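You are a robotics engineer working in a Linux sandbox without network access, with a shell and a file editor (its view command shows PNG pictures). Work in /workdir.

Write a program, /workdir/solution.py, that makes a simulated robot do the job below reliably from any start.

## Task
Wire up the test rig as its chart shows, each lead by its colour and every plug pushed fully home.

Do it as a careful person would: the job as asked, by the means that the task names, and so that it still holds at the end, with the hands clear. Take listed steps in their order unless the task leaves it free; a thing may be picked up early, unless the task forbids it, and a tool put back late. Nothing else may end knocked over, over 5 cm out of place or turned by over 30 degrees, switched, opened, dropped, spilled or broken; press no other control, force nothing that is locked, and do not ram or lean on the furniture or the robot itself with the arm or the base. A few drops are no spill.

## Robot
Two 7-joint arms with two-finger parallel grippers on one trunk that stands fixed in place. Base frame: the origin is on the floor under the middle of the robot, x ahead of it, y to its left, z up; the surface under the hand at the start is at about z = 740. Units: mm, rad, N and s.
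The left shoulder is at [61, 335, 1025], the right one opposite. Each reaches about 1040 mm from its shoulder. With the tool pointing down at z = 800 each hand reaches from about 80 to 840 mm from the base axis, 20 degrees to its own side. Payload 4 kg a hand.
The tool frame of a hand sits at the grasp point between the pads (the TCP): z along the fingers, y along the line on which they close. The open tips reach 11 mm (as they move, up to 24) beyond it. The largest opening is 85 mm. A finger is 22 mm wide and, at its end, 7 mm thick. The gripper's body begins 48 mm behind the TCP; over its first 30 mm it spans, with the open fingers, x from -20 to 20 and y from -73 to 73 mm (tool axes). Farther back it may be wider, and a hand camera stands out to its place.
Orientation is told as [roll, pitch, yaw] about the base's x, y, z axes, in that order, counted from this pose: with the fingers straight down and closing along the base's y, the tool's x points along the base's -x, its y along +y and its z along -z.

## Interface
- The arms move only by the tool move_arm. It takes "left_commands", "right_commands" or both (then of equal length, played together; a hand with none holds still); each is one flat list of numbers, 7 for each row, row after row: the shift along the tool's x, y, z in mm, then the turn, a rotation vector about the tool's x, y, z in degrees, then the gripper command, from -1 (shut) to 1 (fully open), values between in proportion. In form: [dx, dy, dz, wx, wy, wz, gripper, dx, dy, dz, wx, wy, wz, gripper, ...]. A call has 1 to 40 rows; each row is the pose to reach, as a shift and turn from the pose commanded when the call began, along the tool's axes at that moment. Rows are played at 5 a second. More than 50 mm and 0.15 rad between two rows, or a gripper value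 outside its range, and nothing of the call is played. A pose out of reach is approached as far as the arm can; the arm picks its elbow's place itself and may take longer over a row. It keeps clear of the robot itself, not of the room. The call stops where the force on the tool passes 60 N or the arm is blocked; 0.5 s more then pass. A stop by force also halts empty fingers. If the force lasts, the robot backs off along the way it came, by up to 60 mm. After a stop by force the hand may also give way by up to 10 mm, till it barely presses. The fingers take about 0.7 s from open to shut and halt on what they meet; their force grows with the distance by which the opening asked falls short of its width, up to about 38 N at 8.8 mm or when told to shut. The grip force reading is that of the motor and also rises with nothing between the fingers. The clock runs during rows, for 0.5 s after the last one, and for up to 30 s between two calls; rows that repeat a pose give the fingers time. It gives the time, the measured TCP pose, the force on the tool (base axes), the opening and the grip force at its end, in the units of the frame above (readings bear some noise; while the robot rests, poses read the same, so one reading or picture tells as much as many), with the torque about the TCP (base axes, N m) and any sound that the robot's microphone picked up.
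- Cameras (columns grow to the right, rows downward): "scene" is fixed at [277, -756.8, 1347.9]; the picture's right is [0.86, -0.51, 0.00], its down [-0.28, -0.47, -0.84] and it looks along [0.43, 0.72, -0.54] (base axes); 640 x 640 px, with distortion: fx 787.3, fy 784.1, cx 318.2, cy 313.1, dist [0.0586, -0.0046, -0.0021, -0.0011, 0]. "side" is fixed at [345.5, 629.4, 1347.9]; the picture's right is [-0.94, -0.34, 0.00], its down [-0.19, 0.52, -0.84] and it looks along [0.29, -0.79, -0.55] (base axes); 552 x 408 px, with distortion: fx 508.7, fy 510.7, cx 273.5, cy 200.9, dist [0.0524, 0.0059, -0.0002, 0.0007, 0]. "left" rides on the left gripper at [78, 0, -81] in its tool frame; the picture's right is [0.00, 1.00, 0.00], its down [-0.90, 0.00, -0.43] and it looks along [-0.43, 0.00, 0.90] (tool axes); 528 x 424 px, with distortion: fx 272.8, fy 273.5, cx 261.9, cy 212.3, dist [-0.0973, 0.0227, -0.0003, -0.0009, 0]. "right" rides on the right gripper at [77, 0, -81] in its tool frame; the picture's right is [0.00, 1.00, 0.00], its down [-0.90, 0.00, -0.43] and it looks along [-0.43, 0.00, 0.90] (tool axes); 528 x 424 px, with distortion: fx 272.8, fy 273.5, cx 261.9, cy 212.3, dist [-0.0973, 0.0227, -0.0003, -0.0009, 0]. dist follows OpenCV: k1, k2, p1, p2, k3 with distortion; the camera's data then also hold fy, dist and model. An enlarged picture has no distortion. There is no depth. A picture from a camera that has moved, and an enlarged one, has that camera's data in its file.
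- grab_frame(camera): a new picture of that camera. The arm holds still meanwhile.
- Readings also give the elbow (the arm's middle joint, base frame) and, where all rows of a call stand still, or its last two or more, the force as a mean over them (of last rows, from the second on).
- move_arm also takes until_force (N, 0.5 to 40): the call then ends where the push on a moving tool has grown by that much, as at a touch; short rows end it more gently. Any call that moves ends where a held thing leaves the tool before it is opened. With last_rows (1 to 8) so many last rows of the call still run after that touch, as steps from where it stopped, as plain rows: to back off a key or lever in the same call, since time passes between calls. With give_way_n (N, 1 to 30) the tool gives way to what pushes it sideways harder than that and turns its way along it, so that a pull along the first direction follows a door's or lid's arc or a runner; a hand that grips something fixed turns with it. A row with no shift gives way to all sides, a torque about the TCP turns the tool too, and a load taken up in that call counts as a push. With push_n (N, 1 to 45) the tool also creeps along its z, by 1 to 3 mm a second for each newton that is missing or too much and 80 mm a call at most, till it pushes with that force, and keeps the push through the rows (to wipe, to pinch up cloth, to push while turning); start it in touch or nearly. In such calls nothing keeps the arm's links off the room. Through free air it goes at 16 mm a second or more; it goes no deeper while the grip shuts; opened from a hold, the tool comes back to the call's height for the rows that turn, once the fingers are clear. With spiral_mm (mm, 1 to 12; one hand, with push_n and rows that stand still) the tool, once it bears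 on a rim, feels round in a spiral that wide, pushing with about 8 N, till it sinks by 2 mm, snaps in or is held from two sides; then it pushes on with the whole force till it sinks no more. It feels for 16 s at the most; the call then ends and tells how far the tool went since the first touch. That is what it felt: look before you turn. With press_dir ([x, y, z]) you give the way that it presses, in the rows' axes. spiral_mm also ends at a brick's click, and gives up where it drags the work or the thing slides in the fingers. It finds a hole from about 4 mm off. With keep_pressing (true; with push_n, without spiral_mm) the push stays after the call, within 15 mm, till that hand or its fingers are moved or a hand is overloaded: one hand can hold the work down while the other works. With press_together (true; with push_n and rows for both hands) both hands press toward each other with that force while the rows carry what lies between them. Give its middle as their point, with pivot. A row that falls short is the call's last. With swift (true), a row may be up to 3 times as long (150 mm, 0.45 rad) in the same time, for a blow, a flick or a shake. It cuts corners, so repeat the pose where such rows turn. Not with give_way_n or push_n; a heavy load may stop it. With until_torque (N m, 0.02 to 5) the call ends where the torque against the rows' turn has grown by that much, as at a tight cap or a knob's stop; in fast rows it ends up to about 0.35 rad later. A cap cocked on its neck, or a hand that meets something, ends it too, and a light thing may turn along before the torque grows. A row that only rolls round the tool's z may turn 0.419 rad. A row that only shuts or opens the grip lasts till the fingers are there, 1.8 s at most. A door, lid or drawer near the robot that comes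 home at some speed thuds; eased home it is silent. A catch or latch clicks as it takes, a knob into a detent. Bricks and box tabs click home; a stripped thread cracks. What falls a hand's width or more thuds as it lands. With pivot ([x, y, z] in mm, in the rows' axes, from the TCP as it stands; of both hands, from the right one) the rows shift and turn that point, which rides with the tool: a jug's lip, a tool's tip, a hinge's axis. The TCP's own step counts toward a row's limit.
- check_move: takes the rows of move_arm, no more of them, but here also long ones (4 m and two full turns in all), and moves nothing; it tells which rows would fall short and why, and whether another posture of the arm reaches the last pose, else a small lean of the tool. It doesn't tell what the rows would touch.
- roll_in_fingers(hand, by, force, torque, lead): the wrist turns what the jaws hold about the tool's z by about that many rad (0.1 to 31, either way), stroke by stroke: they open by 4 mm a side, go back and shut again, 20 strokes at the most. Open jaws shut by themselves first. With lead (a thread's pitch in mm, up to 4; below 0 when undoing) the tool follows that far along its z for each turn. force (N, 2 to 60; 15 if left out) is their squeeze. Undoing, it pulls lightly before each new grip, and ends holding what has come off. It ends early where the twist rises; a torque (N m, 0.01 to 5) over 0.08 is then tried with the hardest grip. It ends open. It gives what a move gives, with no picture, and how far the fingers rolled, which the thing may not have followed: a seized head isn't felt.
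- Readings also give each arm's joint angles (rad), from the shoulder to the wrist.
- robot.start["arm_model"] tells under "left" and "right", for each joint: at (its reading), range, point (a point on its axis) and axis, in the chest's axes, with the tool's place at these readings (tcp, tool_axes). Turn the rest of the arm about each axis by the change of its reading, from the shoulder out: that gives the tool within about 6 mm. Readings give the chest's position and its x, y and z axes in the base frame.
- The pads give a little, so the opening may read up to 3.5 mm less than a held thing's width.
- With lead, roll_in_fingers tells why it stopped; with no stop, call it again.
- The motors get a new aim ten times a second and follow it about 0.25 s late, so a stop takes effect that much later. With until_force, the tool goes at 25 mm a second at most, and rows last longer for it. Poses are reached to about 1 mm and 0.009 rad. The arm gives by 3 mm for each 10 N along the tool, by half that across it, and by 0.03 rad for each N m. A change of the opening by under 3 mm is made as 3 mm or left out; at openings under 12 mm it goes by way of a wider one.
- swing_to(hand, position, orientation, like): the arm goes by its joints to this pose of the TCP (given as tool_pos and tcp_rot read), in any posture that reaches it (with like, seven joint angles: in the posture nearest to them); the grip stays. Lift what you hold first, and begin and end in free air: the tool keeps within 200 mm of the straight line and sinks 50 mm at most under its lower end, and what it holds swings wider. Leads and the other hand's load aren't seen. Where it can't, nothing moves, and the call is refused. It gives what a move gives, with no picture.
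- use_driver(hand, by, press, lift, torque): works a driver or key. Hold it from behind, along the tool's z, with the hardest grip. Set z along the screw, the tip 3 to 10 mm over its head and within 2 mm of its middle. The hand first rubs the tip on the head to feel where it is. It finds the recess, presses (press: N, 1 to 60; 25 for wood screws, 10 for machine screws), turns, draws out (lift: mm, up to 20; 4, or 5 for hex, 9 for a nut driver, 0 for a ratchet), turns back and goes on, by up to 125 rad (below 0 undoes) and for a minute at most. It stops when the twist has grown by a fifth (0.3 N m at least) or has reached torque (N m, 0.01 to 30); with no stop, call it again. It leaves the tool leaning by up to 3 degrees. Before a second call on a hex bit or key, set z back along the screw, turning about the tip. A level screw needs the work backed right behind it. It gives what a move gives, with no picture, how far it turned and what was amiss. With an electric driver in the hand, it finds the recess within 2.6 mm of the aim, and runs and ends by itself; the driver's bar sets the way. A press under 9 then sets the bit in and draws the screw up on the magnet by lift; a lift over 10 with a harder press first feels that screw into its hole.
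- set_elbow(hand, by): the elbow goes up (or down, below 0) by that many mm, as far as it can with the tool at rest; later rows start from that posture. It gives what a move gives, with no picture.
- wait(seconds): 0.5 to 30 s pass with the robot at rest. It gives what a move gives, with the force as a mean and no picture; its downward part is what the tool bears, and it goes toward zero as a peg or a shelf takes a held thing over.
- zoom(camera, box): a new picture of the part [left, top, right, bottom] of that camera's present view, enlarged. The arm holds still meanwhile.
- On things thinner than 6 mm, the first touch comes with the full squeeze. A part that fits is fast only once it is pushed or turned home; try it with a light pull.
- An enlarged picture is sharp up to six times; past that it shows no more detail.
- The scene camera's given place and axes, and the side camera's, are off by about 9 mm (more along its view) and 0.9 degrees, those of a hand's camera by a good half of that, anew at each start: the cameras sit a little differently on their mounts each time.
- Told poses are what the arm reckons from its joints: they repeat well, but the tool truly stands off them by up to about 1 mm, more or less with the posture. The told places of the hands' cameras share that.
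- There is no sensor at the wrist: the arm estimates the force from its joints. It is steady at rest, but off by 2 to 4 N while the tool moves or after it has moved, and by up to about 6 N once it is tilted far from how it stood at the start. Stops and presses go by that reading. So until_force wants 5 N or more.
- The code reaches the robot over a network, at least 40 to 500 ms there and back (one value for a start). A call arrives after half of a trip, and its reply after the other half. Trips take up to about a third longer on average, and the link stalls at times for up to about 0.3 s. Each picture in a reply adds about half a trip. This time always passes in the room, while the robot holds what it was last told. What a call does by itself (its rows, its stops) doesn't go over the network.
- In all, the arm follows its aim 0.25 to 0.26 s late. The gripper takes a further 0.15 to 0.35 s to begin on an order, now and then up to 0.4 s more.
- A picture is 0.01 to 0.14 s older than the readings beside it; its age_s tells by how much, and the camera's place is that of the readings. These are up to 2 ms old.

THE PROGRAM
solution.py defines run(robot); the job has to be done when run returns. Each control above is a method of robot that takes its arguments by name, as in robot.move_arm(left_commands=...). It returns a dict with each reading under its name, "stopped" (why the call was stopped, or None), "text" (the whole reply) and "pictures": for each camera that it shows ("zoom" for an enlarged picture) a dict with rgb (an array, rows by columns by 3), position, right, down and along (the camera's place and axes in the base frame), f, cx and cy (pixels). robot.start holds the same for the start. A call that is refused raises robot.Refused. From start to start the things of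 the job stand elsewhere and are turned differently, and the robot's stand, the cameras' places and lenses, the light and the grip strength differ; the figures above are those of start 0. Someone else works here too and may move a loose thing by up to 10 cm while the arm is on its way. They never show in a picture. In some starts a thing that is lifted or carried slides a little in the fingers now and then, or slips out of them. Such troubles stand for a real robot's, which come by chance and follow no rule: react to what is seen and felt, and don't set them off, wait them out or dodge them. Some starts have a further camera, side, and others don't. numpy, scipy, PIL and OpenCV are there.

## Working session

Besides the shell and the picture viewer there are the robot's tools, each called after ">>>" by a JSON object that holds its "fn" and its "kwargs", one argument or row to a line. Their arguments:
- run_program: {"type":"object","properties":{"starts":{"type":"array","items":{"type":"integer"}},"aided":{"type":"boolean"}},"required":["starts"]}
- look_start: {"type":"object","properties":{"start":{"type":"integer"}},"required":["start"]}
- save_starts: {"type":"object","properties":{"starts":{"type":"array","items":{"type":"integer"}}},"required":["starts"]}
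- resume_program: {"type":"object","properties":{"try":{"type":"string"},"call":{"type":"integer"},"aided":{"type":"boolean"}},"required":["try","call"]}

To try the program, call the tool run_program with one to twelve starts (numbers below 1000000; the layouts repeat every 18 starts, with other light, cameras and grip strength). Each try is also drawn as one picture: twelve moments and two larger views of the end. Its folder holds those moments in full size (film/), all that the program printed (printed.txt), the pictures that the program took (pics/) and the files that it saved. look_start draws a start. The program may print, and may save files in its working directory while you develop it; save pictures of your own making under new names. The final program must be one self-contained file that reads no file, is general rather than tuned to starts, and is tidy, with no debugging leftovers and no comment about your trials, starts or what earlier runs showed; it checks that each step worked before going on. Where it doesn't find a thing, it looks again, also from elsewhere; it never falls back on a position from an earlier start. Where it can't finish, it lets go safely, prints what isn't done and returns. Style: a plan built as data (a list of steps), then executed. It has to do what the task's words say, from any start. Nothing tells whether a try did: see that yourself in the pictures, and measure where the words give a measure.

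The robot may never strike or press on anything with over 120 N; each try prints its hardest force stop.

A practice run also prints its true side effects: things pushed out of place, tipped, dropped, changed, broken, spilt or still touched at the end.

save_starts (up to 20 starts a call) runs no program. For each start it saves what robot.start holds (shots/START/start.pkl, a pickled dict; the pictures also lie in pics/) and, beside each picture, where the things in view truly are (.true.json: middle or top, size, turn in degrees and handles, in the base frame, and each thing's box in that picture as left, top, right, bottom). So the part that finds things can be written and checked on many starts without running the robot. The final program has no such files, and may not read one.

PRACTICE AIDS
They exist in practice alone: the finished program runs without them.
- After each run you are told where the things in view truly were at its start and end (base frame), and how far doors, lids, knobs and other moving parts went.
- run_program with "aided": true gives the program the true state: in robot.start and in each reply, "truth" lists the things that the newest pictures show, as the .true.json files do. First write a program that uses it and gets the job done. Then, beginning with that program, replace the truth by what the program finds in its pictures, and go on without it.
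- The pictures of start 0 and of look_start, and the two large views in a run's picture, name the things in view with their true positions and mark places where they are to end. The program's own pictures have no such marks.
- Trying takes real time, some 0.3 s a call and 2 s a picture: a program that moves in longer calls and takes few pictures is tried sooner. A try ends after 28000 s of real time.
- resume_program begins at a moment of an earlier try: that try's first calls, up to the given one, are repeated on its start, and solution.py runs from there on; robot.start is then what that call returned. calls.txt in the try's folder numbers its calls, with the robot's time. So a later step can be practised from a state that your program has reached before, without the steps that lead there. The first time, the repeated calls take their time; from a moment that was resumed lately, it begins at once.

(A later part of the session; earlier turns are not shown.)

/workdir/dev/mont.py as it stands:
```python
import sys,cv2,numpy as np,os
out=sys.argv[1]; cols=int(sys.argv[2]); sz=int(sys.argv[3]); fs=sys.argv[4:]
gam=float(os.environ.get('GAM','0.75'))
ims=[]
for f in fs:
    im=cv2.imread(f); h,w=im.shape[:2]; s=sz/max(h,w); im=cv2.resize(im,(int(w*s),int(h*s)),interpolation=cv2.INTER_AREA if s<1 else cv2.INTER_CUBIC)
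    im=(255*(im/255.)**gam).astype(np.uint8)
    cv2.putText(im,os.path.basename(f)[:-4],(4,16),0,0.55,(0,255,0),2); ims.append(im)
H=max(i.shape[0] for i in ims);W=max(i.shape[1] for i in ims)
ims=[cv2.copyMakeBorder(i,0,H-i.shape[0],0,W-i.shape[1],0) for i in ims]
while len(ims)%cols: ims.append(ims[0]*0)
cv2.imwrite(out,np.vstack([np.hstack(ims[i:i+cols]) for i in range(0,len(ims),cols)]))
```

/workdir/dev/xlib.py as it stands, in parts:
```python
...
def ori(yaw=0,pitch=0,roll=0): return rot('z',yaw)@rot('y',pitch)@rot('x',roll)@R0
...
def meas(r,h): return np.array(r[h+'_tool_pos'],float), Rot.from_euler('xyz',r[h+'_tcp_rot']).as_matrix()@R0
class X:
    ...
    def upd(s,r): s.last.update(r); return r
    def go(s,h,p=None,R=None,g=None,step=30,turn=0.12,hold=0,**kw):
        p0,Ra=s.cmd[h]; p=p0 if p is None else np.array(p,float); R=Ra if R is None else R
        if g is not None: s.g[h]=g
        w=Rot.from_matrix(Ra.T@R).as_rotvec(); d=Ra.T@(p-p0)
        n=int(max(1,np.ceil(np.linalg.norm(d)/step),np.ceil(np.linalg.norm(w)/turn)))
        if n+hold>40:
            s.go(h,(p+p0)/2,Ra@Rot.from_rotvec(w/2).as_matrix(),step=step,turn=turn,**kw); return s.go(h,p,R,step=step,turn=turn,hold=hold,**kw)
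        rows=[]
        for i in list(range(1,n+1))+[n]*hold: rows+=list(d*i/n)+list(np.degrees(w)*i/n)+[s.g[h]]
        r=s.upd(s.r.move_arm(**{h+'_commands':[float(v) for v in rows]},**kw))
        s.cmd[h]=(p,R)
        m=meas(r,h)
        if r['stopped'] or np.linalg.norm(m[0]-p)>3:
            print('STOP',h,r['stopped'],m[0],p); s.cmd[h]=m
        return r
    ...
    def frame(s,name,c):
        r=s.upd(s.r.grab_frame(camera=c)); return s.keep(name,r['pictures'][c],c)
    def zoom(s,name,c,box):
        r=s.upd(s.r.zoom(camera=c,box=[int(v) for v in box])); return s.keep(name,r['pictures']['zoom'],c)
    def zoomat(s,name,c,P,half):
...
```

View /workdir/tmp/m.png

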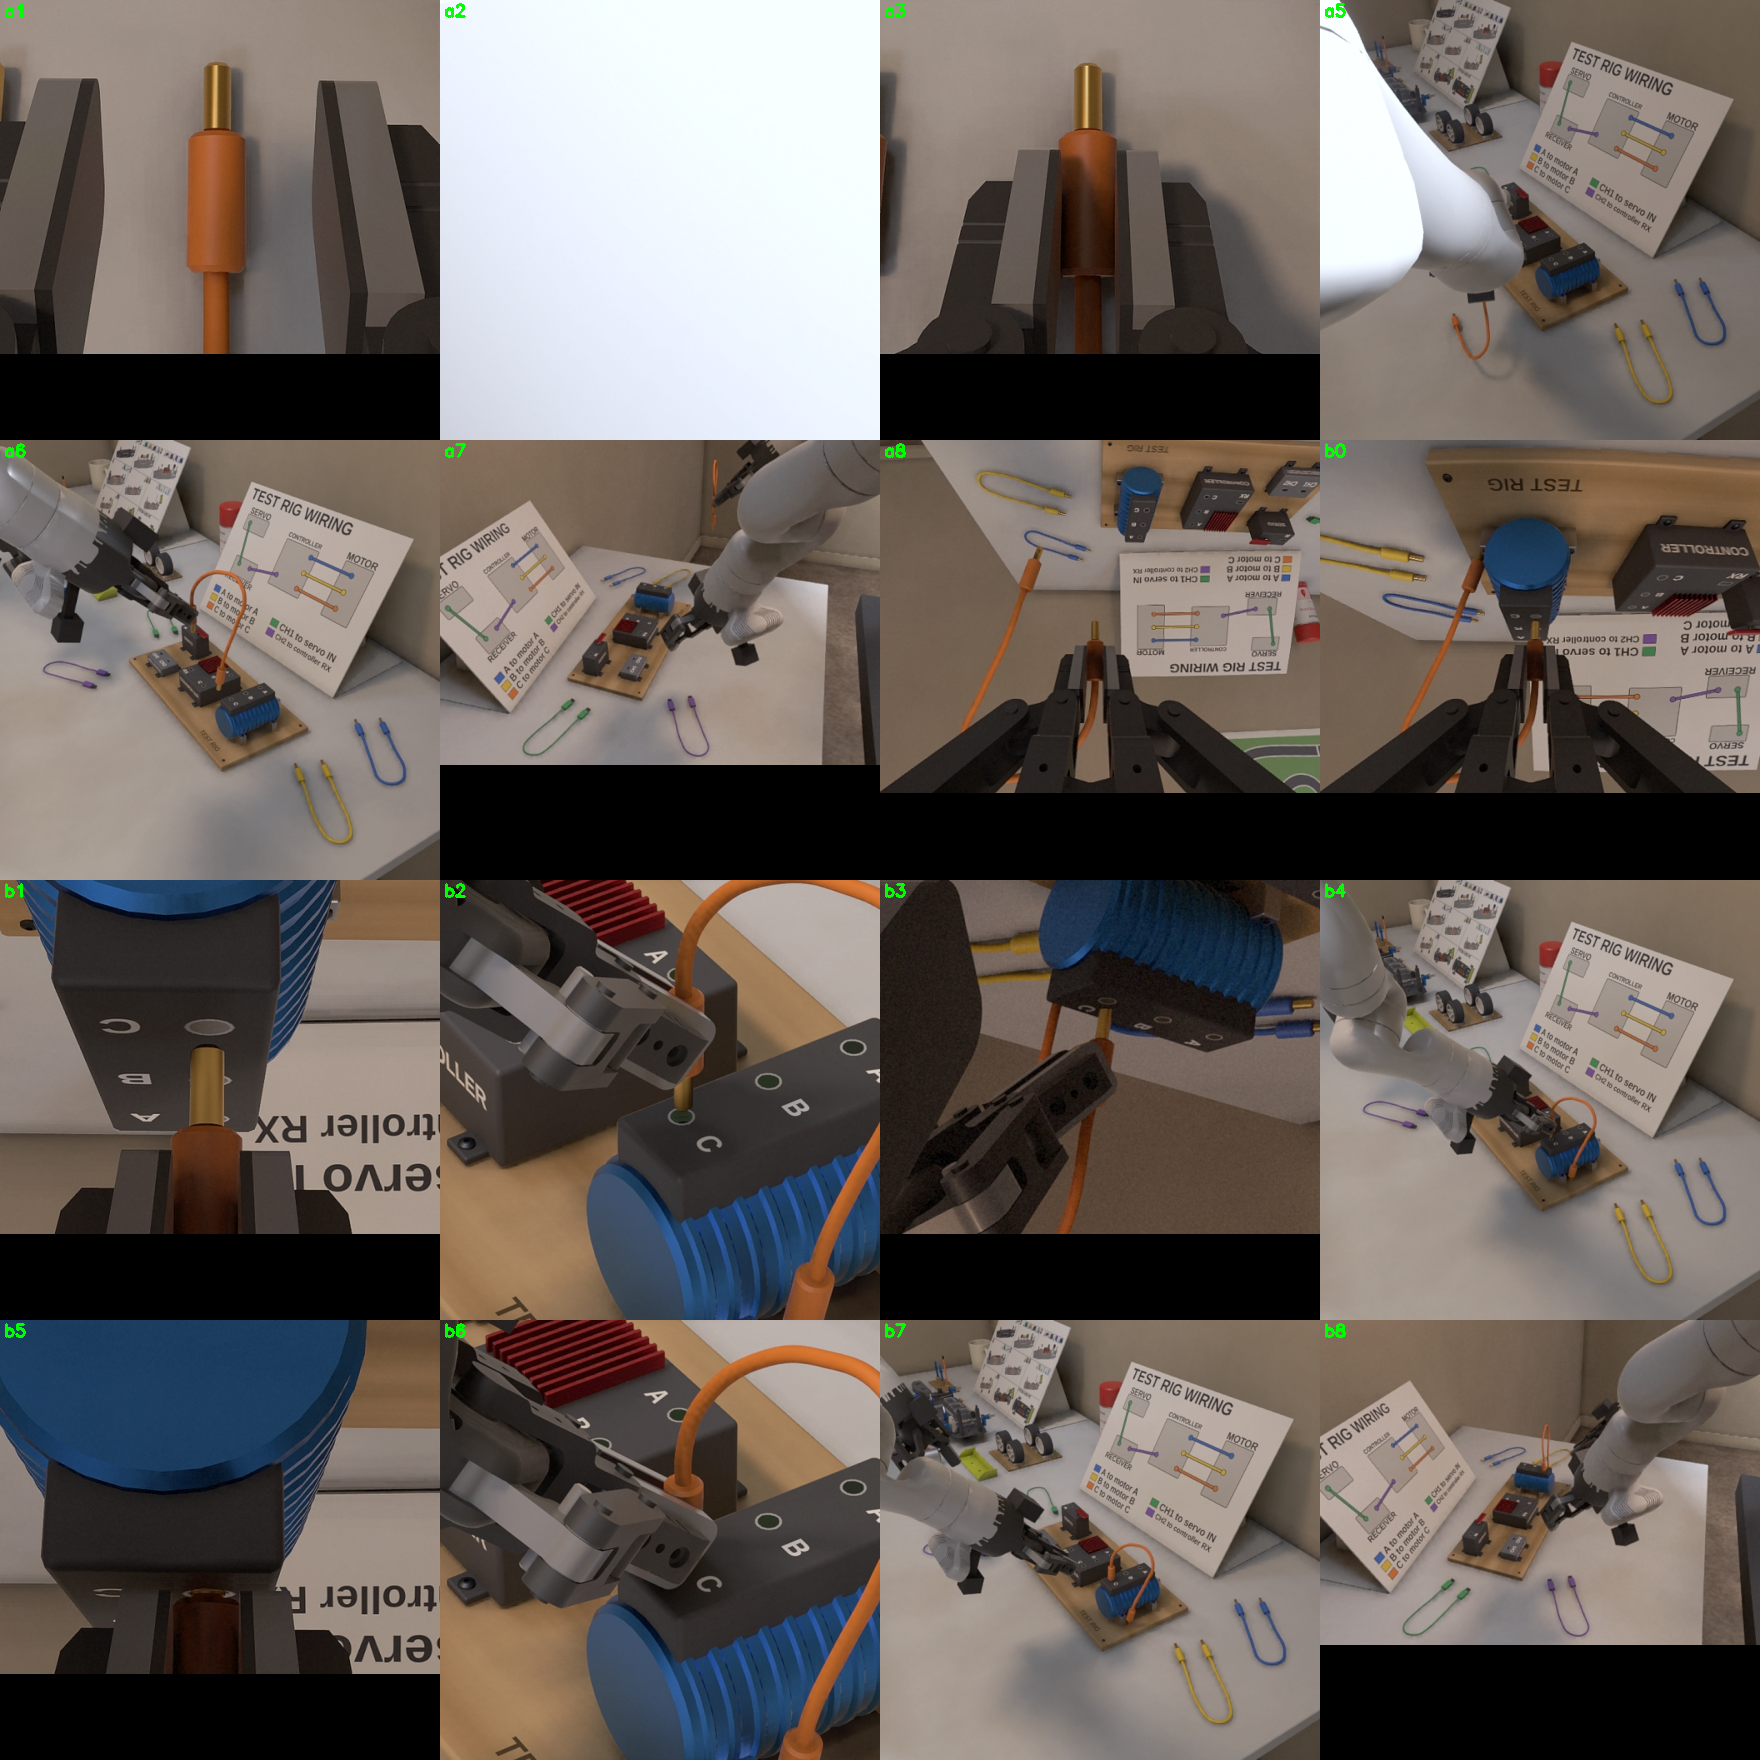

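```bash
cd /workdir/dev; sed -i "s/print('STOP',h,r\['stopped'\],m\[0\],p)/print('STOP',h,r['stopped'],m[0],p,[l for l in r['text'].split('\\\\n') if not l.startswith(('left','right','chest','time'))])/" xlib.py; cat > xh.py <<'EOF'
def show(r,h,t=''): print(t,r['time_s'],r[h+'_tool_pos'],r[h+'_tcp_rot'],'F',r[h+'_ft_force'],'w',r[h+'_grip_width'],r[h+'_gripper_force'],r['stopped'],[l for l in r['text'].split('\n') if not l.startswith(('left','right','chest','time'))])
def plugs(r,c): return [(t['centre'],t['yaw'],t['tilt']) for t in r['truth'] if t['name']==c+' plug']
def G(w): return w/42.5-1
SO=dict(mA=[692.95,-184.83,819],mB=[664.9,-184.8,819],mC=[636.84,-184.83,819],cA=[692.96,-95.5,789],cB=[664.9,-95.5,789],cC=[636.8,-95.5,789],RX=[642.8,-41.2,789],CH2=[629.6,26.14,773.1],CH1=[629.6,56.27,773.2],IN=[704.9,72.26,803.2])
EOF
cat > e4.py <<'EOF'
def run(robot):
    x=X(robot); h='left'
    x.go('right',[560,-250,950],ori(35,-35),g=G(20))
    x.go('left',[480,100,900],ori(-20,-10))
    x.go('right',[480,-200,900],ori(0,0),g=G(20))
    x.zoomat('g0','scene',[480,-200,1000],200);x.zoomat('g1','side',[480,-200,1000],90)
    x.go('right',[560,-250,900],ori(35,-35),g=1)
    for col,c,yaw,sock in (('green',[713,161,743.5],-14,'IN'),('purple',[488,73,743.5],32,'RX')):
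        th=50
        a=-np.array([-np.sin(np.radians(yaw)),np.cos(np.radians(yaw)),0]); c=np.array(c,float)
        R=ori(yaw+90,th); corner=c-a*(14-3); corner[2]=740; p=corner-R@[-11,0,24]
        x.go(h,[p[0],p[1],900],R,g=G(26))
        show(x.go(h,p+[0,0,4],hold=2),h)
        show(x.go(h,p+[0,0,-8],step=1,until_force=5),h,'touch')
        x.go(h,x.cmd[h][0]+[0,0,1.0],hold=1)
        show(x.go(h,g=-1,hold=4),h,'grip')
        pm,Rm=meas(x.last,h); tip=Rm.T@(c+14*a-pm); tip[1]=0
        x.zoomat(col+'0',h,c,44)
        x.go(h,p+[0,0,150])
        R=ori(0,th-90); S=np.array(SO[sock])
        x.go(h,S+[0,0,150]-R@tip,R,hold=3)
        x.zoomat(col+'1','side',S+[0,0,120],90);x.frame(col+'2',h);print(plugs(x.last,col))
        show(x.go(h,S+[0,0,3]-R@tip,hold=3),h,'hover')
        x.zoom(col+'3',h,[212,190,312,290]);x.zoomat(col+'4','side',S+[0,0,10],46);print(plugs(x.last,col))
        for F in (8,14,20,26):
            r=x.upd(robot.move_arm(left_commands=[0,0,0,0,0,0,-1]*6,push_n=F,press_dir=list(R.T@[0,0,-1.]))); show(r,h,str(F))
            x.zoom(col+'p%d'%F,h,[212,190,312,290]);print(plugs(x.last,col))
            if 'heard' in r['text']: break
        x.cmd[h]=(meas(r,h)[0],R)
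        show(x.go(h,g=G(24),hold=4),h);x.go(h,x.cmd[h][0]-R@[0,0,60],hold=3);x.go(h,x.cmd[h][0]+[0,0,80])
        x.zoomat(col+'5','side',S+[0,0,10],80);x.zoomat(col+'6','scene',S+[0,0,10],100)
        print(plugs(x.last,col))
EOF
cat xlib.py xh.py e4.py > ../solution.py
```

```text
(no output)
```

>>> {"fn": "run_program", "kwargs": {
  "starts": [0],
  "aided": true
}}

```text
start 0: the program ran to its end; ended at 74 s after 52 calls; force stops 0; side effects: none; picture: runs/005_start0/film.png
truly, at the start (base frame, mm): blue lead middle [808.0, -359.0, 743.0]; blue plug middle [824.0, -283.0, 745.0], turned -27.0 degrees; blue plug middle [862.0, -302.0, 745.0], turned -27.0 degrees; yellow lead middle [668.0, -389.0, 743.0]; yellow plug middle [677.0, -311.0, 745.0], turned -22.0 degrees; yellow plug middle [716.0, -326.0, 745.0], turned -22.0 degrees; orange lead middle [471.0, -233.0, 743.0]; orange plug middle [481.0, -156.0, 745.0], turned -23.0 degrees; orange plug middle [519.0, -172.0, 745.0], turned -23.0 degrees; green lead middle [711.0, 235.0, 742.0]; green plug middle [672.0, 171.0, 743.0], turned -14.0 degrees; green plug middle [713.0, 161.0, 743.0], turned -14.0 degrees; purple lead middle [468.0, 144.0, 742.0]; purple plug middle [488.0, 73.0, 743.0], turned 32.0 degrees; purple plug middle [523.0, 95.0, 743.0], turned 32.0 degrees
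truly, at the end (base frame, mm): blue lead middle [808.0, -359.0, 743.0]; blue plug middle [824.0, -283.0, 745.0], turned -27.0 degrees; blue plug middle [862.0, -302.0, 745.0], turned -27.0 degrees; yellow lead middle [668.0, -389.0, 743.0]; yellow plug middle [677.0, -311.0, 745.0], turned -22.0 degrees; yellow plug middle [716.0, -326.0, 745.0], turned -22.0 degrees; orange lead middle [471.0, -233.0, 743.0]; orange plug middle [481.0, -156.0, 745.0], turned -23.0 degrees; orange plug middle [519.0, -172.0, 745.0], turned -23.0 degrees; green lead middle [749.0, 106.0, 805.0]; green plug middle [692.0, 112.0, 748.0], turned -117.0 degrees; green plug middle [705.0, 72.0, 808.0], turned -89.0 degrees; purple lead middle [655.0, 6.0, 803.0]; purple plug middle [643.0, -41.0, 794.0], turned -89.0 degrees; purple plug middle [585.0, 25.0, 763.0], turned -57.0 degrees; wiring chart middle [919.0, 17.0, 873.0], turned -85.0 degrees
 F [-3.6, 0.5, 6.2] w 10.9 38.6 None []
[([728.0, 114.0, 751.0], -138.0, 55), ([704.0, 72.0, 814.0], -89.0, 3)]
14 33.3 [683.3, 72.0, 829.5] [-0.009, -0.707, 0.011] F [-4.3, 0.1, 9.0] w 10.9 37.9 None ['heard: snap']
[([706.0, 113.0, 748.0], -118.0, 71), ([704.0, 72.0, 808.0], -89.0, 3)]
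 35.9 [683.2, 72.0, 829.6] [-0.007, -0.709, 0.01] F [-2.6, -0.6, 0.7] w 24.0 0.0 None []
STOP left None [644.1  72.3 868.6] [644.73274342  72.         875.46266659] []
[([692.0, 112.0, 748.0], -117.0, 73), ([705.0, 72.0, 808.0], -89.0, 1)]
 46.1 [476.0, 92.2, 768.6] [0.005, 0.87, 2.131] F [-5.1, -0.8, -1.9] w 26.9 0.1 None []
STOP left stopped in row 9 (left hand): the force on the tool changed by as much as was asked; the commanded pose now lies on the row's line, as far along as the tool got [476.4  92.6 763.6] [476.17516802  91.92368692 755.85339151] ["stopped in row 9 (left hand): the force on the tool changed by as much as was asked; the commanded pose now lies on the row's line, as far along as the tool got"]
touch 48.5 [476.4, 92.6, 763.6] [0.003, 0.87, 2.131] F [-5.7, 0.4, -1.6] w 26.9 0.0 stopped in row 9 (left hand): the force on the tool changed by as much as was asked; the commanded pose now lies on the row's line, as far along as the tool got ["stopped in row 9 (left hand): the force on the tool changed by as much as was asked; the commanded pose now lies on the row's line, as far along as the tool got"]
grip 51.8 [476.4, 92.7, 764.8] [0.003, 0.87, 2.131] F [-5.0, 0.2, -3.2] w 10.9 37.7 None []
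[([641.0, -42.0, 954.0], -90.0, 0), ([605.0, 17.0, 779.0], 164.0, 17)]
hover 61.6 [620.4, -41.8, 829.3] [0.002, -0.7, -0.005] F [-4.1, -0.8, 0.8] w 10.9 37.8 None []
[([641.0, -42.0, 807.0], -90.0, 0), ([585.0, 25.0, 764.0], -51.0, 66)]
8 63.8 [621.4, -41.2, 823.2] [0.001, -0.705, -0.004] F [-5.9, 0.3, 8.2] w 10.9 38.1 None []
[([643.0, -41.0, 801.0], -90.0, 2), ([585.0, 25.0, 763.0], -57.0, 66)]
14 65.9 [621.6, -41.1, 820.6] [0.003, -0.709, -0.002] F [-7.6, 2.4, 12.8] w 10.9 38.2 None []
[([643.0, -41.0, 798.0], -90.0, 2), ([585.0, 25.0, 763.0], -57.0, 66)]
20 67.8 [621.7, -41.0, 816.0] [-0.002, -0.717, 0.004] F [-8.5, 1.3, 19.3] w 10.9 37.6 None ['heard: snap']
[([643.0, -41.0, 794.0], -90.0, 2), ([585.0, 25.0, 763.0], -57.0, 66)]
 70.5 [621.7, -41.0, 816.2] [-0.002, -0.717, 0.004] F [-4.3, -2.2, 2.5] w 24.0 0.0 None []
STOP left None [582.7 -41.5 849.6] [583.13274342 -41.         861.96266659] []
[([643.0, -41.0, 794.0], -89.0, 1), ([585.0, 25.0, 763.0], -57.0, 66)]
```

```bash
cd /workdir; R=runs/005_start0; head -12 $R/printed.txt | cut -c1-200; python3 dev/mont.py tmp/m.png 4 440 $R/{g0,g1,green0,green1,green2,green3,green4,greenp8,greenp14,green5,green6,purple1,purple3,purplep20,purple5,purple6}.png
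```

```text
 14.5 [719.1, 181.7, 767.7] [0.002, 0.873, 1.326] F [-2.0, -0.2, -2.2] w 25.9 0.1 None []
STOP left stopped in row 9 (left hand): the force on the tool changed by as much as was asked; the commanded pose now lies on the row's line, as far along as the tool got [719.5 181.8 763.6] [718.3983
touch 16.9 [719.5, 181.8, 763.6] [0.002, 0.873, 1.325] F [-2.3, 0.2, -0.6] w 25.9 0.2 stopped in row 9 (left hand): the force on the tool changed by as much as was asked; the commanded pose now lies o
grip 20.1 [719.4, 182.0, 764.8] [0.002, 0.873, 1.326] F [-2.2, 0.4, -2.2] w 10.9 37.8 None []
[([723.0, 118.0, 802.0], -164.0, 9), ([704.0, 72.0, 967.0], -89.0, 0)]
hover 29.1 [682.9, 72.9, 842.3] [-0.005, -0.698, 0.007] F [-5.0, -1.1, 1.8] w 10.9 37.9 None []
[([730.0, 114.0, 751.0], -142.0, 51), ([703.0, 73.0, 821.0], -89.0, 0)]
8 31.3 [683.3, 72.2, 836.0] [-0.005, -0.703, 0.009] F [-3.6, 0.5, 6.2] w 10.9 38.6 None []
[([728.0, 114.0, 751.0], -138.0, 55), ([704.0, 72.0, 814.0], -89.0, 3)]
14 33.3 [683.3, 72.0, 829.5] [-0.009, -0.707, 0.011] F [-4.3, 0.1, 9.0] w 10.9 37.9 None ['heard: snap']
[([706.0, 113.0, 748.0], -118.0, 71), ([704.0, 72.0, 808.0], -89.0, 3)]
 35.9 [683.2, 72.0, 829.6] [-0.007, -0.709, 0.01] F [-2.6, -0.6, 0.7] w 24.0 0.0 None []
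```

View /workdir/tmp/m.png

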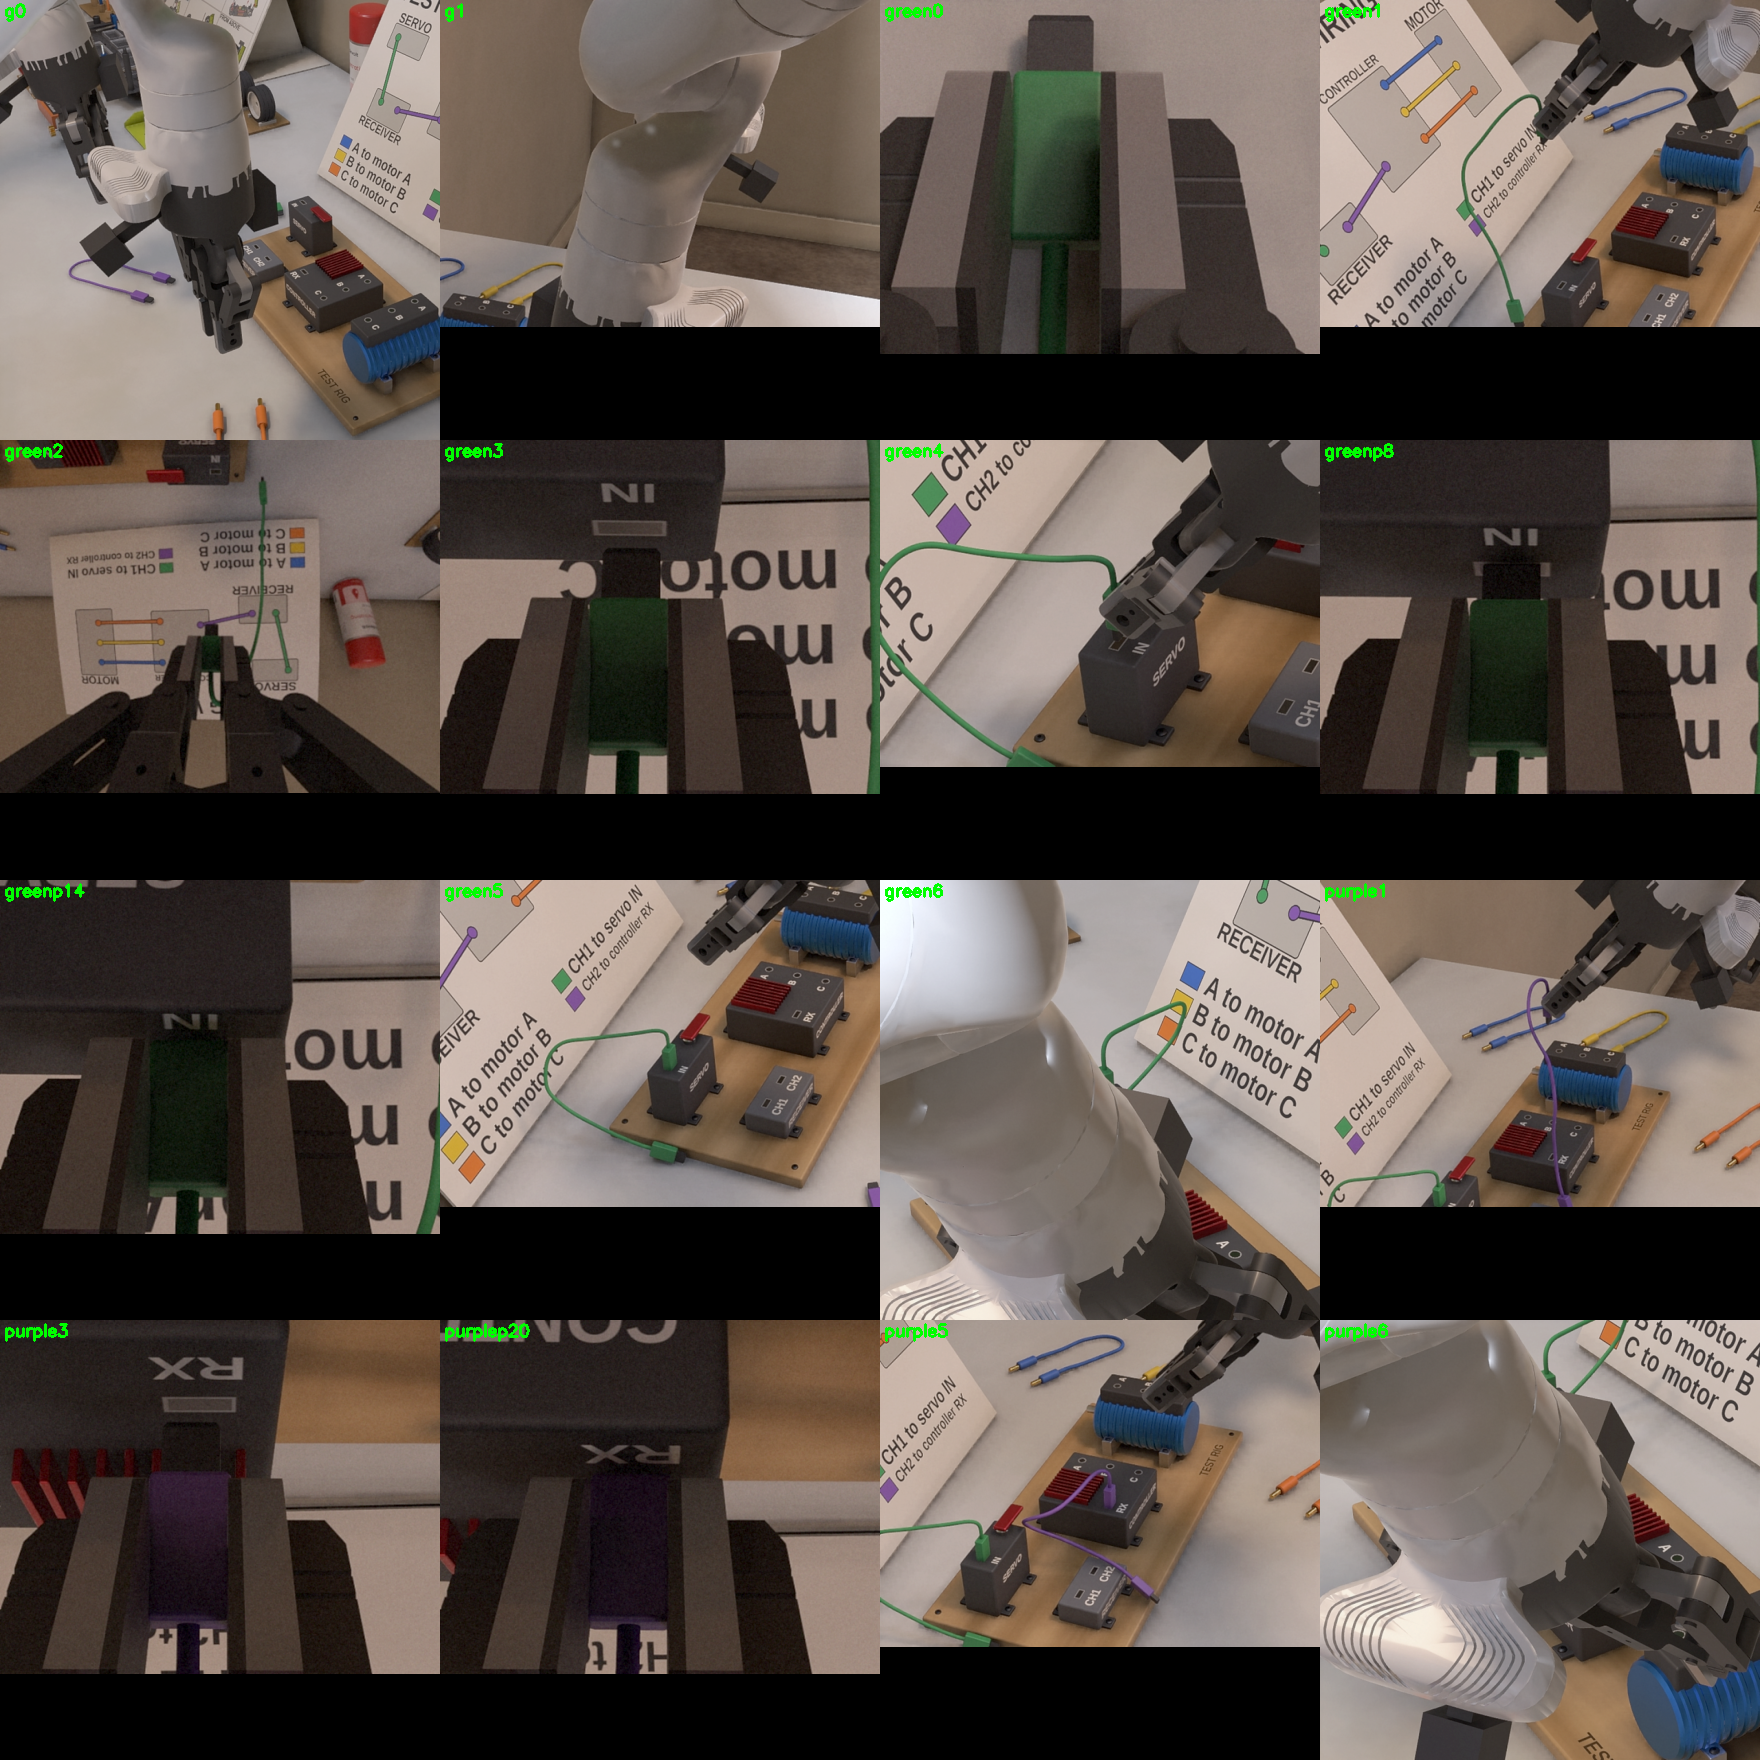

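```bash
cd /workdir/dev; cat > e5.py <<'EOF'
def run(robot):
    x=X(robot)
    def sh(r,h,t): print(t,r[h+'_tool_pos'],'F',r[h+'_ft_force'],r[h+'_grip_width'],[l[:230] for l in r['text'].split('\n') if not l.startswith(('left','right','chest','time'))])
    for h,col,c,yaw,sock,L,s,sg in (('right','orange',[481,-156,745],-23,'mC',18.5,5,1),('left','purple',[488,73,743.5],32,'RX',14,2.5,-1)):
        th=50
        a=sg*np.array([-np.sin(np.radians(yaw)),np.cos(np.radians(yaw)),0]); c=np.array(c,float)
        R=ori(yaw-sg*90,th); corner=c-a*(L-s); corner[2]=740; p=corner-R@[-11,0,24]
        x.go(h,[p[0],p[1],900],R,g=G(26))
        x.go(h,p+[0,0,0.8],hold=2)
        x.go(h,g=-1,hold=4)
        pm,Rm=meas(x.last,h); tip=Rm.T@(c+L*a-pm); tip[1]=0
        x.go(h,p+[0,0,150])
        R=ori(0,th-90); S=np.array(SO[sock])
        x.go(h,S+[0,0,60]-R@tip,R,hold=1)
        for k,(off,R2,sp) in enumerate((([0,0],R,0),([2,0],R,0),([0,-3],R,5),([-3,2],R,5),([0,0],ori(0,th-90+8),5),([0,0],ori(10,th-90-5),5))):
            x.go(h,S+[off[0],off[1],3]-R2@tip,R2,hold=2); sh(x.last,h,'hover%d'%k)
            x.zoom(col+'h%d'%k,h,[212,190,312,290]);print(plugs(x.last,col))
            kw=dict(spiral_mm=sp) if sp else {}
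            r=x.upd(robot.move_arm(**{h+'_commands':[0,0,0,0,0,0,-1]*(3 if sp else 15)},push_n=28 if sg>0 else 20,press_dir=list(R2.T@[0,0,-1.]),**kw)); sh(r,h,' push')
            x.zoom(col+'p%d'%k,h,[212,190,312,290]);print(plugs(x.last,col))
            for i in range(8):
                d=R2.T@[0,0,4.]
                r=x.upd(robot.move_arm(**{h+'_commands':(list(d/2)+[0,0,0,-1])+(list(d)+[0,0,0,-1])*2}))
                if k==0 or 'heard' in r['text']: sh(r,h,'  pull')
            x.cmd[h]=(meas(r,h)[0],R2)
        x.go(h,S+[0,0,100]-R@tip,R); x.go(h,[450,-sg*250,900]); x.go(h,g=1,hold=3)
EOF
cat xlib.py xh.py e5.py > ../solution.py; cd ..; grep -h -o '{"name": "wiring chart[^}]*}' shots/*/pics/*.true.json | head
```

```text
{"name": "wiring chart", "centre": [855.0, -32.0, 873.0], "size": [420.0, 193.0, 265.0], "yaw": -92.0, "tilt": 0, "foot_top_z": [740.0, 1005.0], "box": [37, 299, 257, 440]}
{"name": "wiring chart", "centre": [855.0, -32.0, 873.0], "size": [420.0, 193.0, 265.0], "yaw": -92.0, "tilt": 0, "foot_top_z": [740.0, 1005.0], "box": [248, 296, 518, 440]}
{"name": "wiring chart", "centre": [855.0, -32.0, 873.0], "size": [420.0, 193.0, 265.0], "yaw": -92.0, "tilt": 0, "foot_top_z": [740.0, 1005.0], "box": [25, 148, 197, 493]}
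{"name": "wiring chart", "centre": [855.0, -32.0, 873.0], "size": [420.0, 193.0, 265.0], "yaw": -92.0, "tilt": 0, "foot_top_z": [740.0, 1005.0], "box": [161, 107, 279, 246]}
{"name": "wiring chart", "centre": [879.0, -100.0, 873.0], "size": [420.0, 193.0, 265.0], "yaw": -86.0, "tilt": 0, "foot_top_z": [740.0, 1005.0], "box": [-13, 281, 216, 439]}
{"name": "wiring chart", "centre": [879.0, -100.0, 873.0], "size": [420.0, 193.0, 265.0], "yaw": -86.0, "tilt": 0, "foot_top_z": [740.0, 1005.0], "box": [195, 303, 479, 439]}
{"name": "wiring chart", "centre": [879.0, -100.0, 873.0], "size": [420.0, 193.0, 265.0], "yaw": -86.0, "tilt": 0, "foot_top_z": [740.0, 1005.0], "box": [293, 42, 650, 397]}
{"name": "wiring chart", "centre": [879.0, -100.0, 873.0], "size": [420.0, 193.0, 265.0], "yaw": -86.0, "tilt": 0, "foot_top_z": [740.0, 1005.0], "box": [77, 50, 201, 251]}
```

>>> {"fn": "run_program", "kwargs": {
  "starts": [0],
  "aided": true
}}

```text
start 0: the program ran to its end; ended at 312 s after 160 calls; force stops 0; side effects: none; picture: runs/006_start0/film.png
truly, at the start (base frame, mm): blue lead middle [808.0, -359.0, 743.0]; blue plug middle [824.0, -283.0, 745.0], turned -27.0 degrees; blue plug middle [862.0, -302.0, 745.0], turned -27.0 degrees; yellow lead middle [668.0, -389.0, 743.0]; yellow plug middle [677.0, -311.0, 745.0], turned -22.0 degrees; yellow plug middle [716.0, -326.0, 745.0], turned -22.0 degrees; orange lead middle [471.0, -233.0, 743.0]; orange plug middle [481.0, -156.0, 745.0], turned -23.0 degrees; orange plug middle [519.0, -172.0, 745.0], turned -23.0 degrees; green lead middle [711.0, 235.0, 742.0]; green plug middle [672.0, 171.0, 743.0], turned -14.0 degrees; green plug middle [713.0, 161.0, 743.0], turned -14.0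 degrees; purple lead middle [468.0, 144.0, 742.0]; purple plug middle [488.0, 73.0, 743.0], turned 32.0 degrees; purple plug middle [523.0, 95.0, 743.0], turned 32.0 degrees
truly, at the end (base frame, mm): blue lead middle [808.0, -359.0, 743.0]; blue plug middle [824.0, -283.0, 745.0], turned -27.0 degrees; blue plug middle [862.0, -302.0, 745.0], turned -27.0 degrees; yellow lead middle [668.0, -389.0, 743.0]; yellow plug middle [677.0, -311.0, 745.0], turned -22.0 degrees; yellow plug middle [716.0, -326.0, 745.0], turned -22.0 degrees; orange lead middle [599.0, -265.0, 752.0]; orange plug middle [545.0, -216.0, 746.0], turned 29.0 degrees; orange plug middle [562.0, -197.0, 747.0], turned 49.0 degrees; green lead middle [711.0, 235.0, 742.0]; green plug middle [672.0, 171.0, 743.0], turned -14.0 degrees; green plug middle [713.0, 161.0, 743.0], turned -14.0 degrees; purple lead middle [527.0, 267.0, 756.0]; purple plug middle [519.0, 221.0, 747.0], turned -64.0 degrees; purple plug middle [555.0, 205.0, 746.0], turned 20.0 degrees; motor heatsink middle [560.0, 450.0, 749.0], turned -90.0 degrees
]
STOP right None [ 475.3 -240.   910.8] [ 450. -250.  900.] []
hover0 [621.7, -41.7, 829.0] F [-3.3, 0.4, 0.2] 10.9 []
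[([643.0, -42.0, 806.0], -90.0, 1), ([569.0, 58.0, 749.0], 86.0, 55)]
 push [622.9, -41.1, 815.6] F [-9.1, 3.0, 21.2] 11.2 ['heard: snap']
[([644.0, -41.0, 794.0], -90.0, 4), ([569.0, 58.0, 749.0], 86.0, 56)]
  pull [622.9, -41.1, 815.7] F [-5.1, 0.7, 14.8] 11.2 []
  pull [623.1, -41.1, 815.8] F [-2.7, -0.8, 8.9] 11.2 []
  pull [623.0, -41.0, 816.0] F [-0.7, -2.1, 3.2] 10.9 []
  pull [623.0, -41.1, 816.5] F [-0.1, -2.7, -2.5] 10.9 []
  pull [622.8, -40.6, 819.5] F [0.1, -3.1, -4.5] 10.9 []
  pull [621.6, -41.6, 827.1] F [-4.2, -2.0, 0.0] 10.9 ['heard: pop']
  pull [621.7, -41.3, 831.9] F [-4.2, -2.1, 0.1] 10.9 []
  pull [621.7, -40.8, 835.4] F [-4.7, -2.2, 0.6] 10.9 []
hover1 [623.4, -41.4, 828.1] F [-4.8, -1.7, 2.8] 10.9 []
[([644.0, -42.0, 806.0], -90.0, 2), ([568.0, 58.0, 749.0], 86.0, 56)]
 push [626.2, -41.2, 819.5] F [-7.9, 2.0, 19.6] 11.2 []
[([645.0, -41.0, 798.0], -90.0, 11), ([568.0, 58.0, 749.0], 86.0, 57)]
hover2 [621.7, -44.5, 828.0] F [-4.5, -0.9, -0.7] 10.9 []
[([642.0, -45.0, 806.0], -90.0, 5), ([568.0, 58.0, 749.0], 86.0, 57)]
 push [618.6, -50.4, 819.5] F [-0.3, -0.3, 6.7] 10.9 ['the left tool went since the first touch: [-3.5, -6.0, -4.1]']
[([634.0, -51.0, 800.0], -91.0, 30), ([567.0, 57.0, 748.0], 85.0, 58)]
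hover3 [618.5, -39.1, 828.8] F [-3.3, -0.3, 1.7] 10.9 []
[([634.0, -40.0, 810.0], -91.0, 31), ([566.0, 55.0, 748.0], 80.0, 58)]
 push [609.8, -40.1, 813.6] F [-4.0, 0.1, -0.3] 10.9 ['the left tool went since the first touch: [-9.3, -0.2, -5.8]', 'stopped in row 3 (left hand): it sank and bears again, or is held from two sides; the commanded pose is now the measured one']
[([625.0, -40.0, 795.0], -91.0, 30), ([566.0, 52.0, 749.0], 79.0, 58)]
hover4 [627.1, -40.8, 831.0] F [-2.3, -1.1, -1.4] 10.9 []
[([640.0, -41.0, 810.0], -91.0, 38), ([565.0, 51.0, 748.0], 78.0, 61)]
 push [625.1, -35.4, 819.2] F [-6.5, -3.7, 9.7] 10.9 ['the left tool went since the first touch: [-2.6, 5.5, -0.9]']
[([638.0, -36.0, 799.0], -91.0, 41), ([565.0, 48.0, 749.0], 81.0, 60)]
hover5 [619.1, -45.0, 825.9] F [-4.4, -0.6, -0.4] 10.9 []
[([636.0, -43.0, 809.0], -81.0, 29), ([565.0, 46.0, 749.0], 81.0, 62)]
 push [622.5, -39.8, 817.4] F [-8.6, 0.9, 6.7] 10.9 ['the left tool went since the first touch: [3.1, 5.9, 0.0]']
[([639.0, -37.0, 801.0], -81.0, 29), ([565.0, 46.0, 749.0], 79.0, 61)]
STOP left None [457.5 246.  897.2] [450. 250. 900.] []
```

```bash
cd /workdir; R=runs/006_start0; grep -n -m1 'STOP right' $R/printed.txt; head -36 $R/printed.txt | cut -c1-220
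```

```text
33:STOP right None [ 609.1 -183.4  962.1] [ 617.41156161 -184.83        962.4134576 ] []
hover0 [617.6, -185.2, 865.2] F [0.4, 1.2, -0.2] 10.4 []
[([637.0, -185.0, 840.0], 89.0, 1), ([665.0, -218.0, 810.0], 65.0, 39)]
 push [620.0, -183.2, 849.1] F [-4.4, 0.4, 25.3] 10.4 []
[([638.0, -184.0, 828.0], 87.0, 4), ([671.0, -220.0, 802.0], 61.0, 38)]
  pull [620.1, -183.3, 848.8] F [-1.9, 1.1, 19.6] 10.4 []
  pull [620.1, -183.5, 848.9] F [0.1, 2.0, 13.8] 10.4 []
  pull [620.1, -183.6, 849.0] F [2.9, 2.3, 7.9] 10.4 []
  pull [620.2, -183.8, 849.0] F [5.6, 2.6, 2.0] 10.4 []
  pull [619.5, -184.1, 849.5] F [6.2, 2.3, -2.8] 10.4 []
  pull [619.4, -184.1, 852.0] F [6.1, 3.6, -6.1] 10.4 []
  pull [617.9, -184.7, 857.3] F [4.6, 3.4, 0.0] 10.4 []
  pull [617.3, -185.0, 861.1] F [2.8, 2.5, -1.7] 10.4 []
hover1 [619.7, -184.9, 865.5] F [2.8, 1.7, -0.4] 10.4 []
[([638.0, -185.0, 844.0], 85.0, 1), ([670.0, -219.0, 801.0], 51.0, 34)]
 push [621.3, -183.5, 847.1] F [-7.3, -0.8, 27.7] 9.9 []
[([638.0, -184.0, 828.0], 78.0, 5), ([670.0, -219.0, 800.0], 52.0, 34)]
hover2 [617.2, -188.2, 865.0] F [2.4, 1.9, -3.1] 9.9 []
[([634.0, -188.0, 846.0], 77.0, 3), ([671.0, -217.0, 798.0], 40.0, 29)]
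 push [614.4, -193.0, 853.5] F [6.0, 0.6, 6.9] 9.9 ['the right tool went since the first touch: [-3.2, -5.2, -2.5]']
[([629.0, -193.0, 836.0], 78.0, 22), ([685.0, -228.0, 768.0], 31.0, 33)]
hover3 [614.3, -182.3, 865.9] F [1.9, 1.3, -1.8] 9.9 []
[([629.0, -182.0, 848.0], 78.0, 23), ([684.0, -228.0, 769.0], 19.0, 31)]
 push [608.0, -185.5, 841.9] F [0.8, 1.9, 0.7] 9.9 ['the right tool went since the first touch: [-6.6, -3.7, -11.8]', 'stopped in row 3 (right hand): it sank and bears again, or is held from two sides; the commanded pose
[([623.0, -185.0, 825.0], 78.0, 25), ([685.0, -228.0, 768.0], 20.0, 33)]
hover4 [623.8, -184.1, 868.6] F [2.8, 0.8, -2.5] 9.9 []
[([636.0, -184.0, 849.0], 79.0, 33), ([684.0, -228.0, 768.0], 25.0, 34)]
 push [613.5, -180.2, 842.2] F [3.4, 1.2, 0.3] 9.9 ['the right tool went since the first touch: [-10.6, 4.0, -11.2]', 'stopped in row 3 (right hand): it sank and bears again, or is held from two sides; the commanded pose
[([625.0, -180.0, 825.0], 81.0, 45), ([685.0, -233.0, 767.0], 38.0, 40)]
hover5 [613.8, -188.9, 862.9] F [2.8, 2.7, -1.6] 9.9 []
[([629.0, -186.0, 849.0], 89.0, 32), ([685.0, -232.0, 767.0], 25.0, 39)]
 push [610.9, -190.9, 841.8] F [1.4, 2.2, -0.7] 9.9 ['the right tool went since the first touch: [-4.4, -2.4, -6.6]', 'stopped in row 3 (right hand): it sank and bears again, or is held from two sides; the commanded pose
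[([626.0, -188.0, 828.0], 87.0, 34), ([685.0, -232.0, 767.0], 29.0, 39)]
STOP right None [ 609.1 -183.4  962.1] [ 617.41156161 -184.83        962.4134576 ] []
STOP right None [ 475.3 -240.   910.8] [ 450. -250.  900.] []
hover0 [621.7, -41.7, 829.0] F [-3.3, 0.4, 0.2] 10.9 []
[([643.0, -42.0, 806.0], -90.0, 1), ([569.0, 58.0, 749.0], 86.0, 55)]
```

```bash
cd /workdir/dev; cat > e6.py <<'EOF'
def run(robot):
    x=X(robot)
    def sh(r,h,t): print(t,r[h+'_tool_pos'],r[h+'_tcp_rot'],'F',r[h+'_ft_force'],r[h+'_grip_width'],[l[:230] for l in r['text'].split('\n') if not l.startswith(('left','right','chest','time'))])
    def raw(h,p,R,n=2,hold=1):
        p0,Ra=x.cmd[h]; w=np.degrees(Rot.from_matrix(Ra.T@R).as_rotvec()); d=Ra.T@(p-p0); rows=[]
        for i in list(range(1,n+1))+[n]*hold: rows+=list(d*i/n)+list(w*i/n)+[x.g[h]]
        x.cmd[h]=(p,R); return x.upd(robot.move_arm(**{h+'_commands':rows}))
    def press(h,R,dz,lim,sgn=1):
        p0,Rm0=meas(x.last,h); F0=x.last[h+'_ft_force'][2]; c0=x.cmd[h]
        for i in range(25):
            pm,Rm=meas(x.last,h); pc,Rc=x.cmd[h]
            e=p0-pm; e[2]=-dz*sgn
            r=raw(h,pc+e,Rm0@Rm.T@Rc); sh(r,h,'  %.1f %.1f %.1f'%tuple(x.cmd[h][0]-c0[0]))
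            if 'heard' in r['text'] or sgn*(r[h+'_ft_force'][2]-F0)>lim: break
        pm,Rm=meas(x.last,h)
        sh(raw(h,np.array([c0[0][0],c0[0][1],pm[2]]),c0[1],3,2),h,'relax')
    for h,col,c,yaw,sock,L,s,sg in (('right','orange',[481,-156,745],-23,'mC',18.5,5,1),):
        th=50
        a=sg*np.array([-np.sin(np.radians(yaw)),np.cos(np.radians(yaw)),0]); c=np.array(c,float)
        R=ori(yaw-sg*90,th); corner=c-a*(L-s); corner[2]=740; p=corner-R@[-11,0,24]
        x.go(h,[p[0],p[1],900],R,g=G(26))
        x.go(h,p+[0,0,0.8],hold=2)
        x.go(h,g=-1,hold=4)
        pm,Rm=meas(x.last,h); tip=Rm.T@(c+L*a-pm); tip[1]=0
        x.go(h,p+[0,0,150])
        R=ori(0,th-90); S=np.array(SO[sock])
        x.go(h,S+[0,0,60]-R@tip,R,hold=1)
        x.go(h,S+[0,0,2]-R@tip,R,hold=2); sh(x.last,h,'hover')
        x.zoom('h0',h,[212,190,312,290]);print(plugs(x.last,col))
        press(h,R,2,36)
        x.zoom('h1',h,[212,190,312,290]);print(plugs(x.last,col))
        press(h,R,2,30,-1)
        x.zoom('h2',h,[212,190,312,290]);print(plugs(x.last,col))
        x.go(h,S+[0,0,6]-R@tip,R,hold=2); sh(x.last,h,'hover')
        x.zoom('h3',h,[212,190,312,290]);print(plugs(x.last,col))
        press(h,R,4,10)
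        x.zoom('h4',h,[212,190,312,290]);print(plugs(x.last,col))
        x.go(h,g=G(22),hold=4); sh(x.last,h,'open')
        x.zoom('h5',h,[212,190,312,290]);print(plugs(x.last,col))
        low=R@[11,0,24]
        x.go(h,S+[0,0,34]-low,hold=1,step=10)
        x.go(h,g=-1,hold=4); sh(x.last,h,'shut')
        x.zoom('h6',h,[212,170,312,270]);print(plugs(x.last,col));x.zoomat('h7','scene',S+[0,0,20],54)
        press(h,R,3,40)
        x.go(h,g=G(22),hold=4); sh(x.last,h,'open')
        x.zoom('h8',h,[212,170,312,270]);print(plugs(x.last,col))
EOF
cat xlib.py xh.py e6.py > ../solution.py
```

```text
(no output)
```

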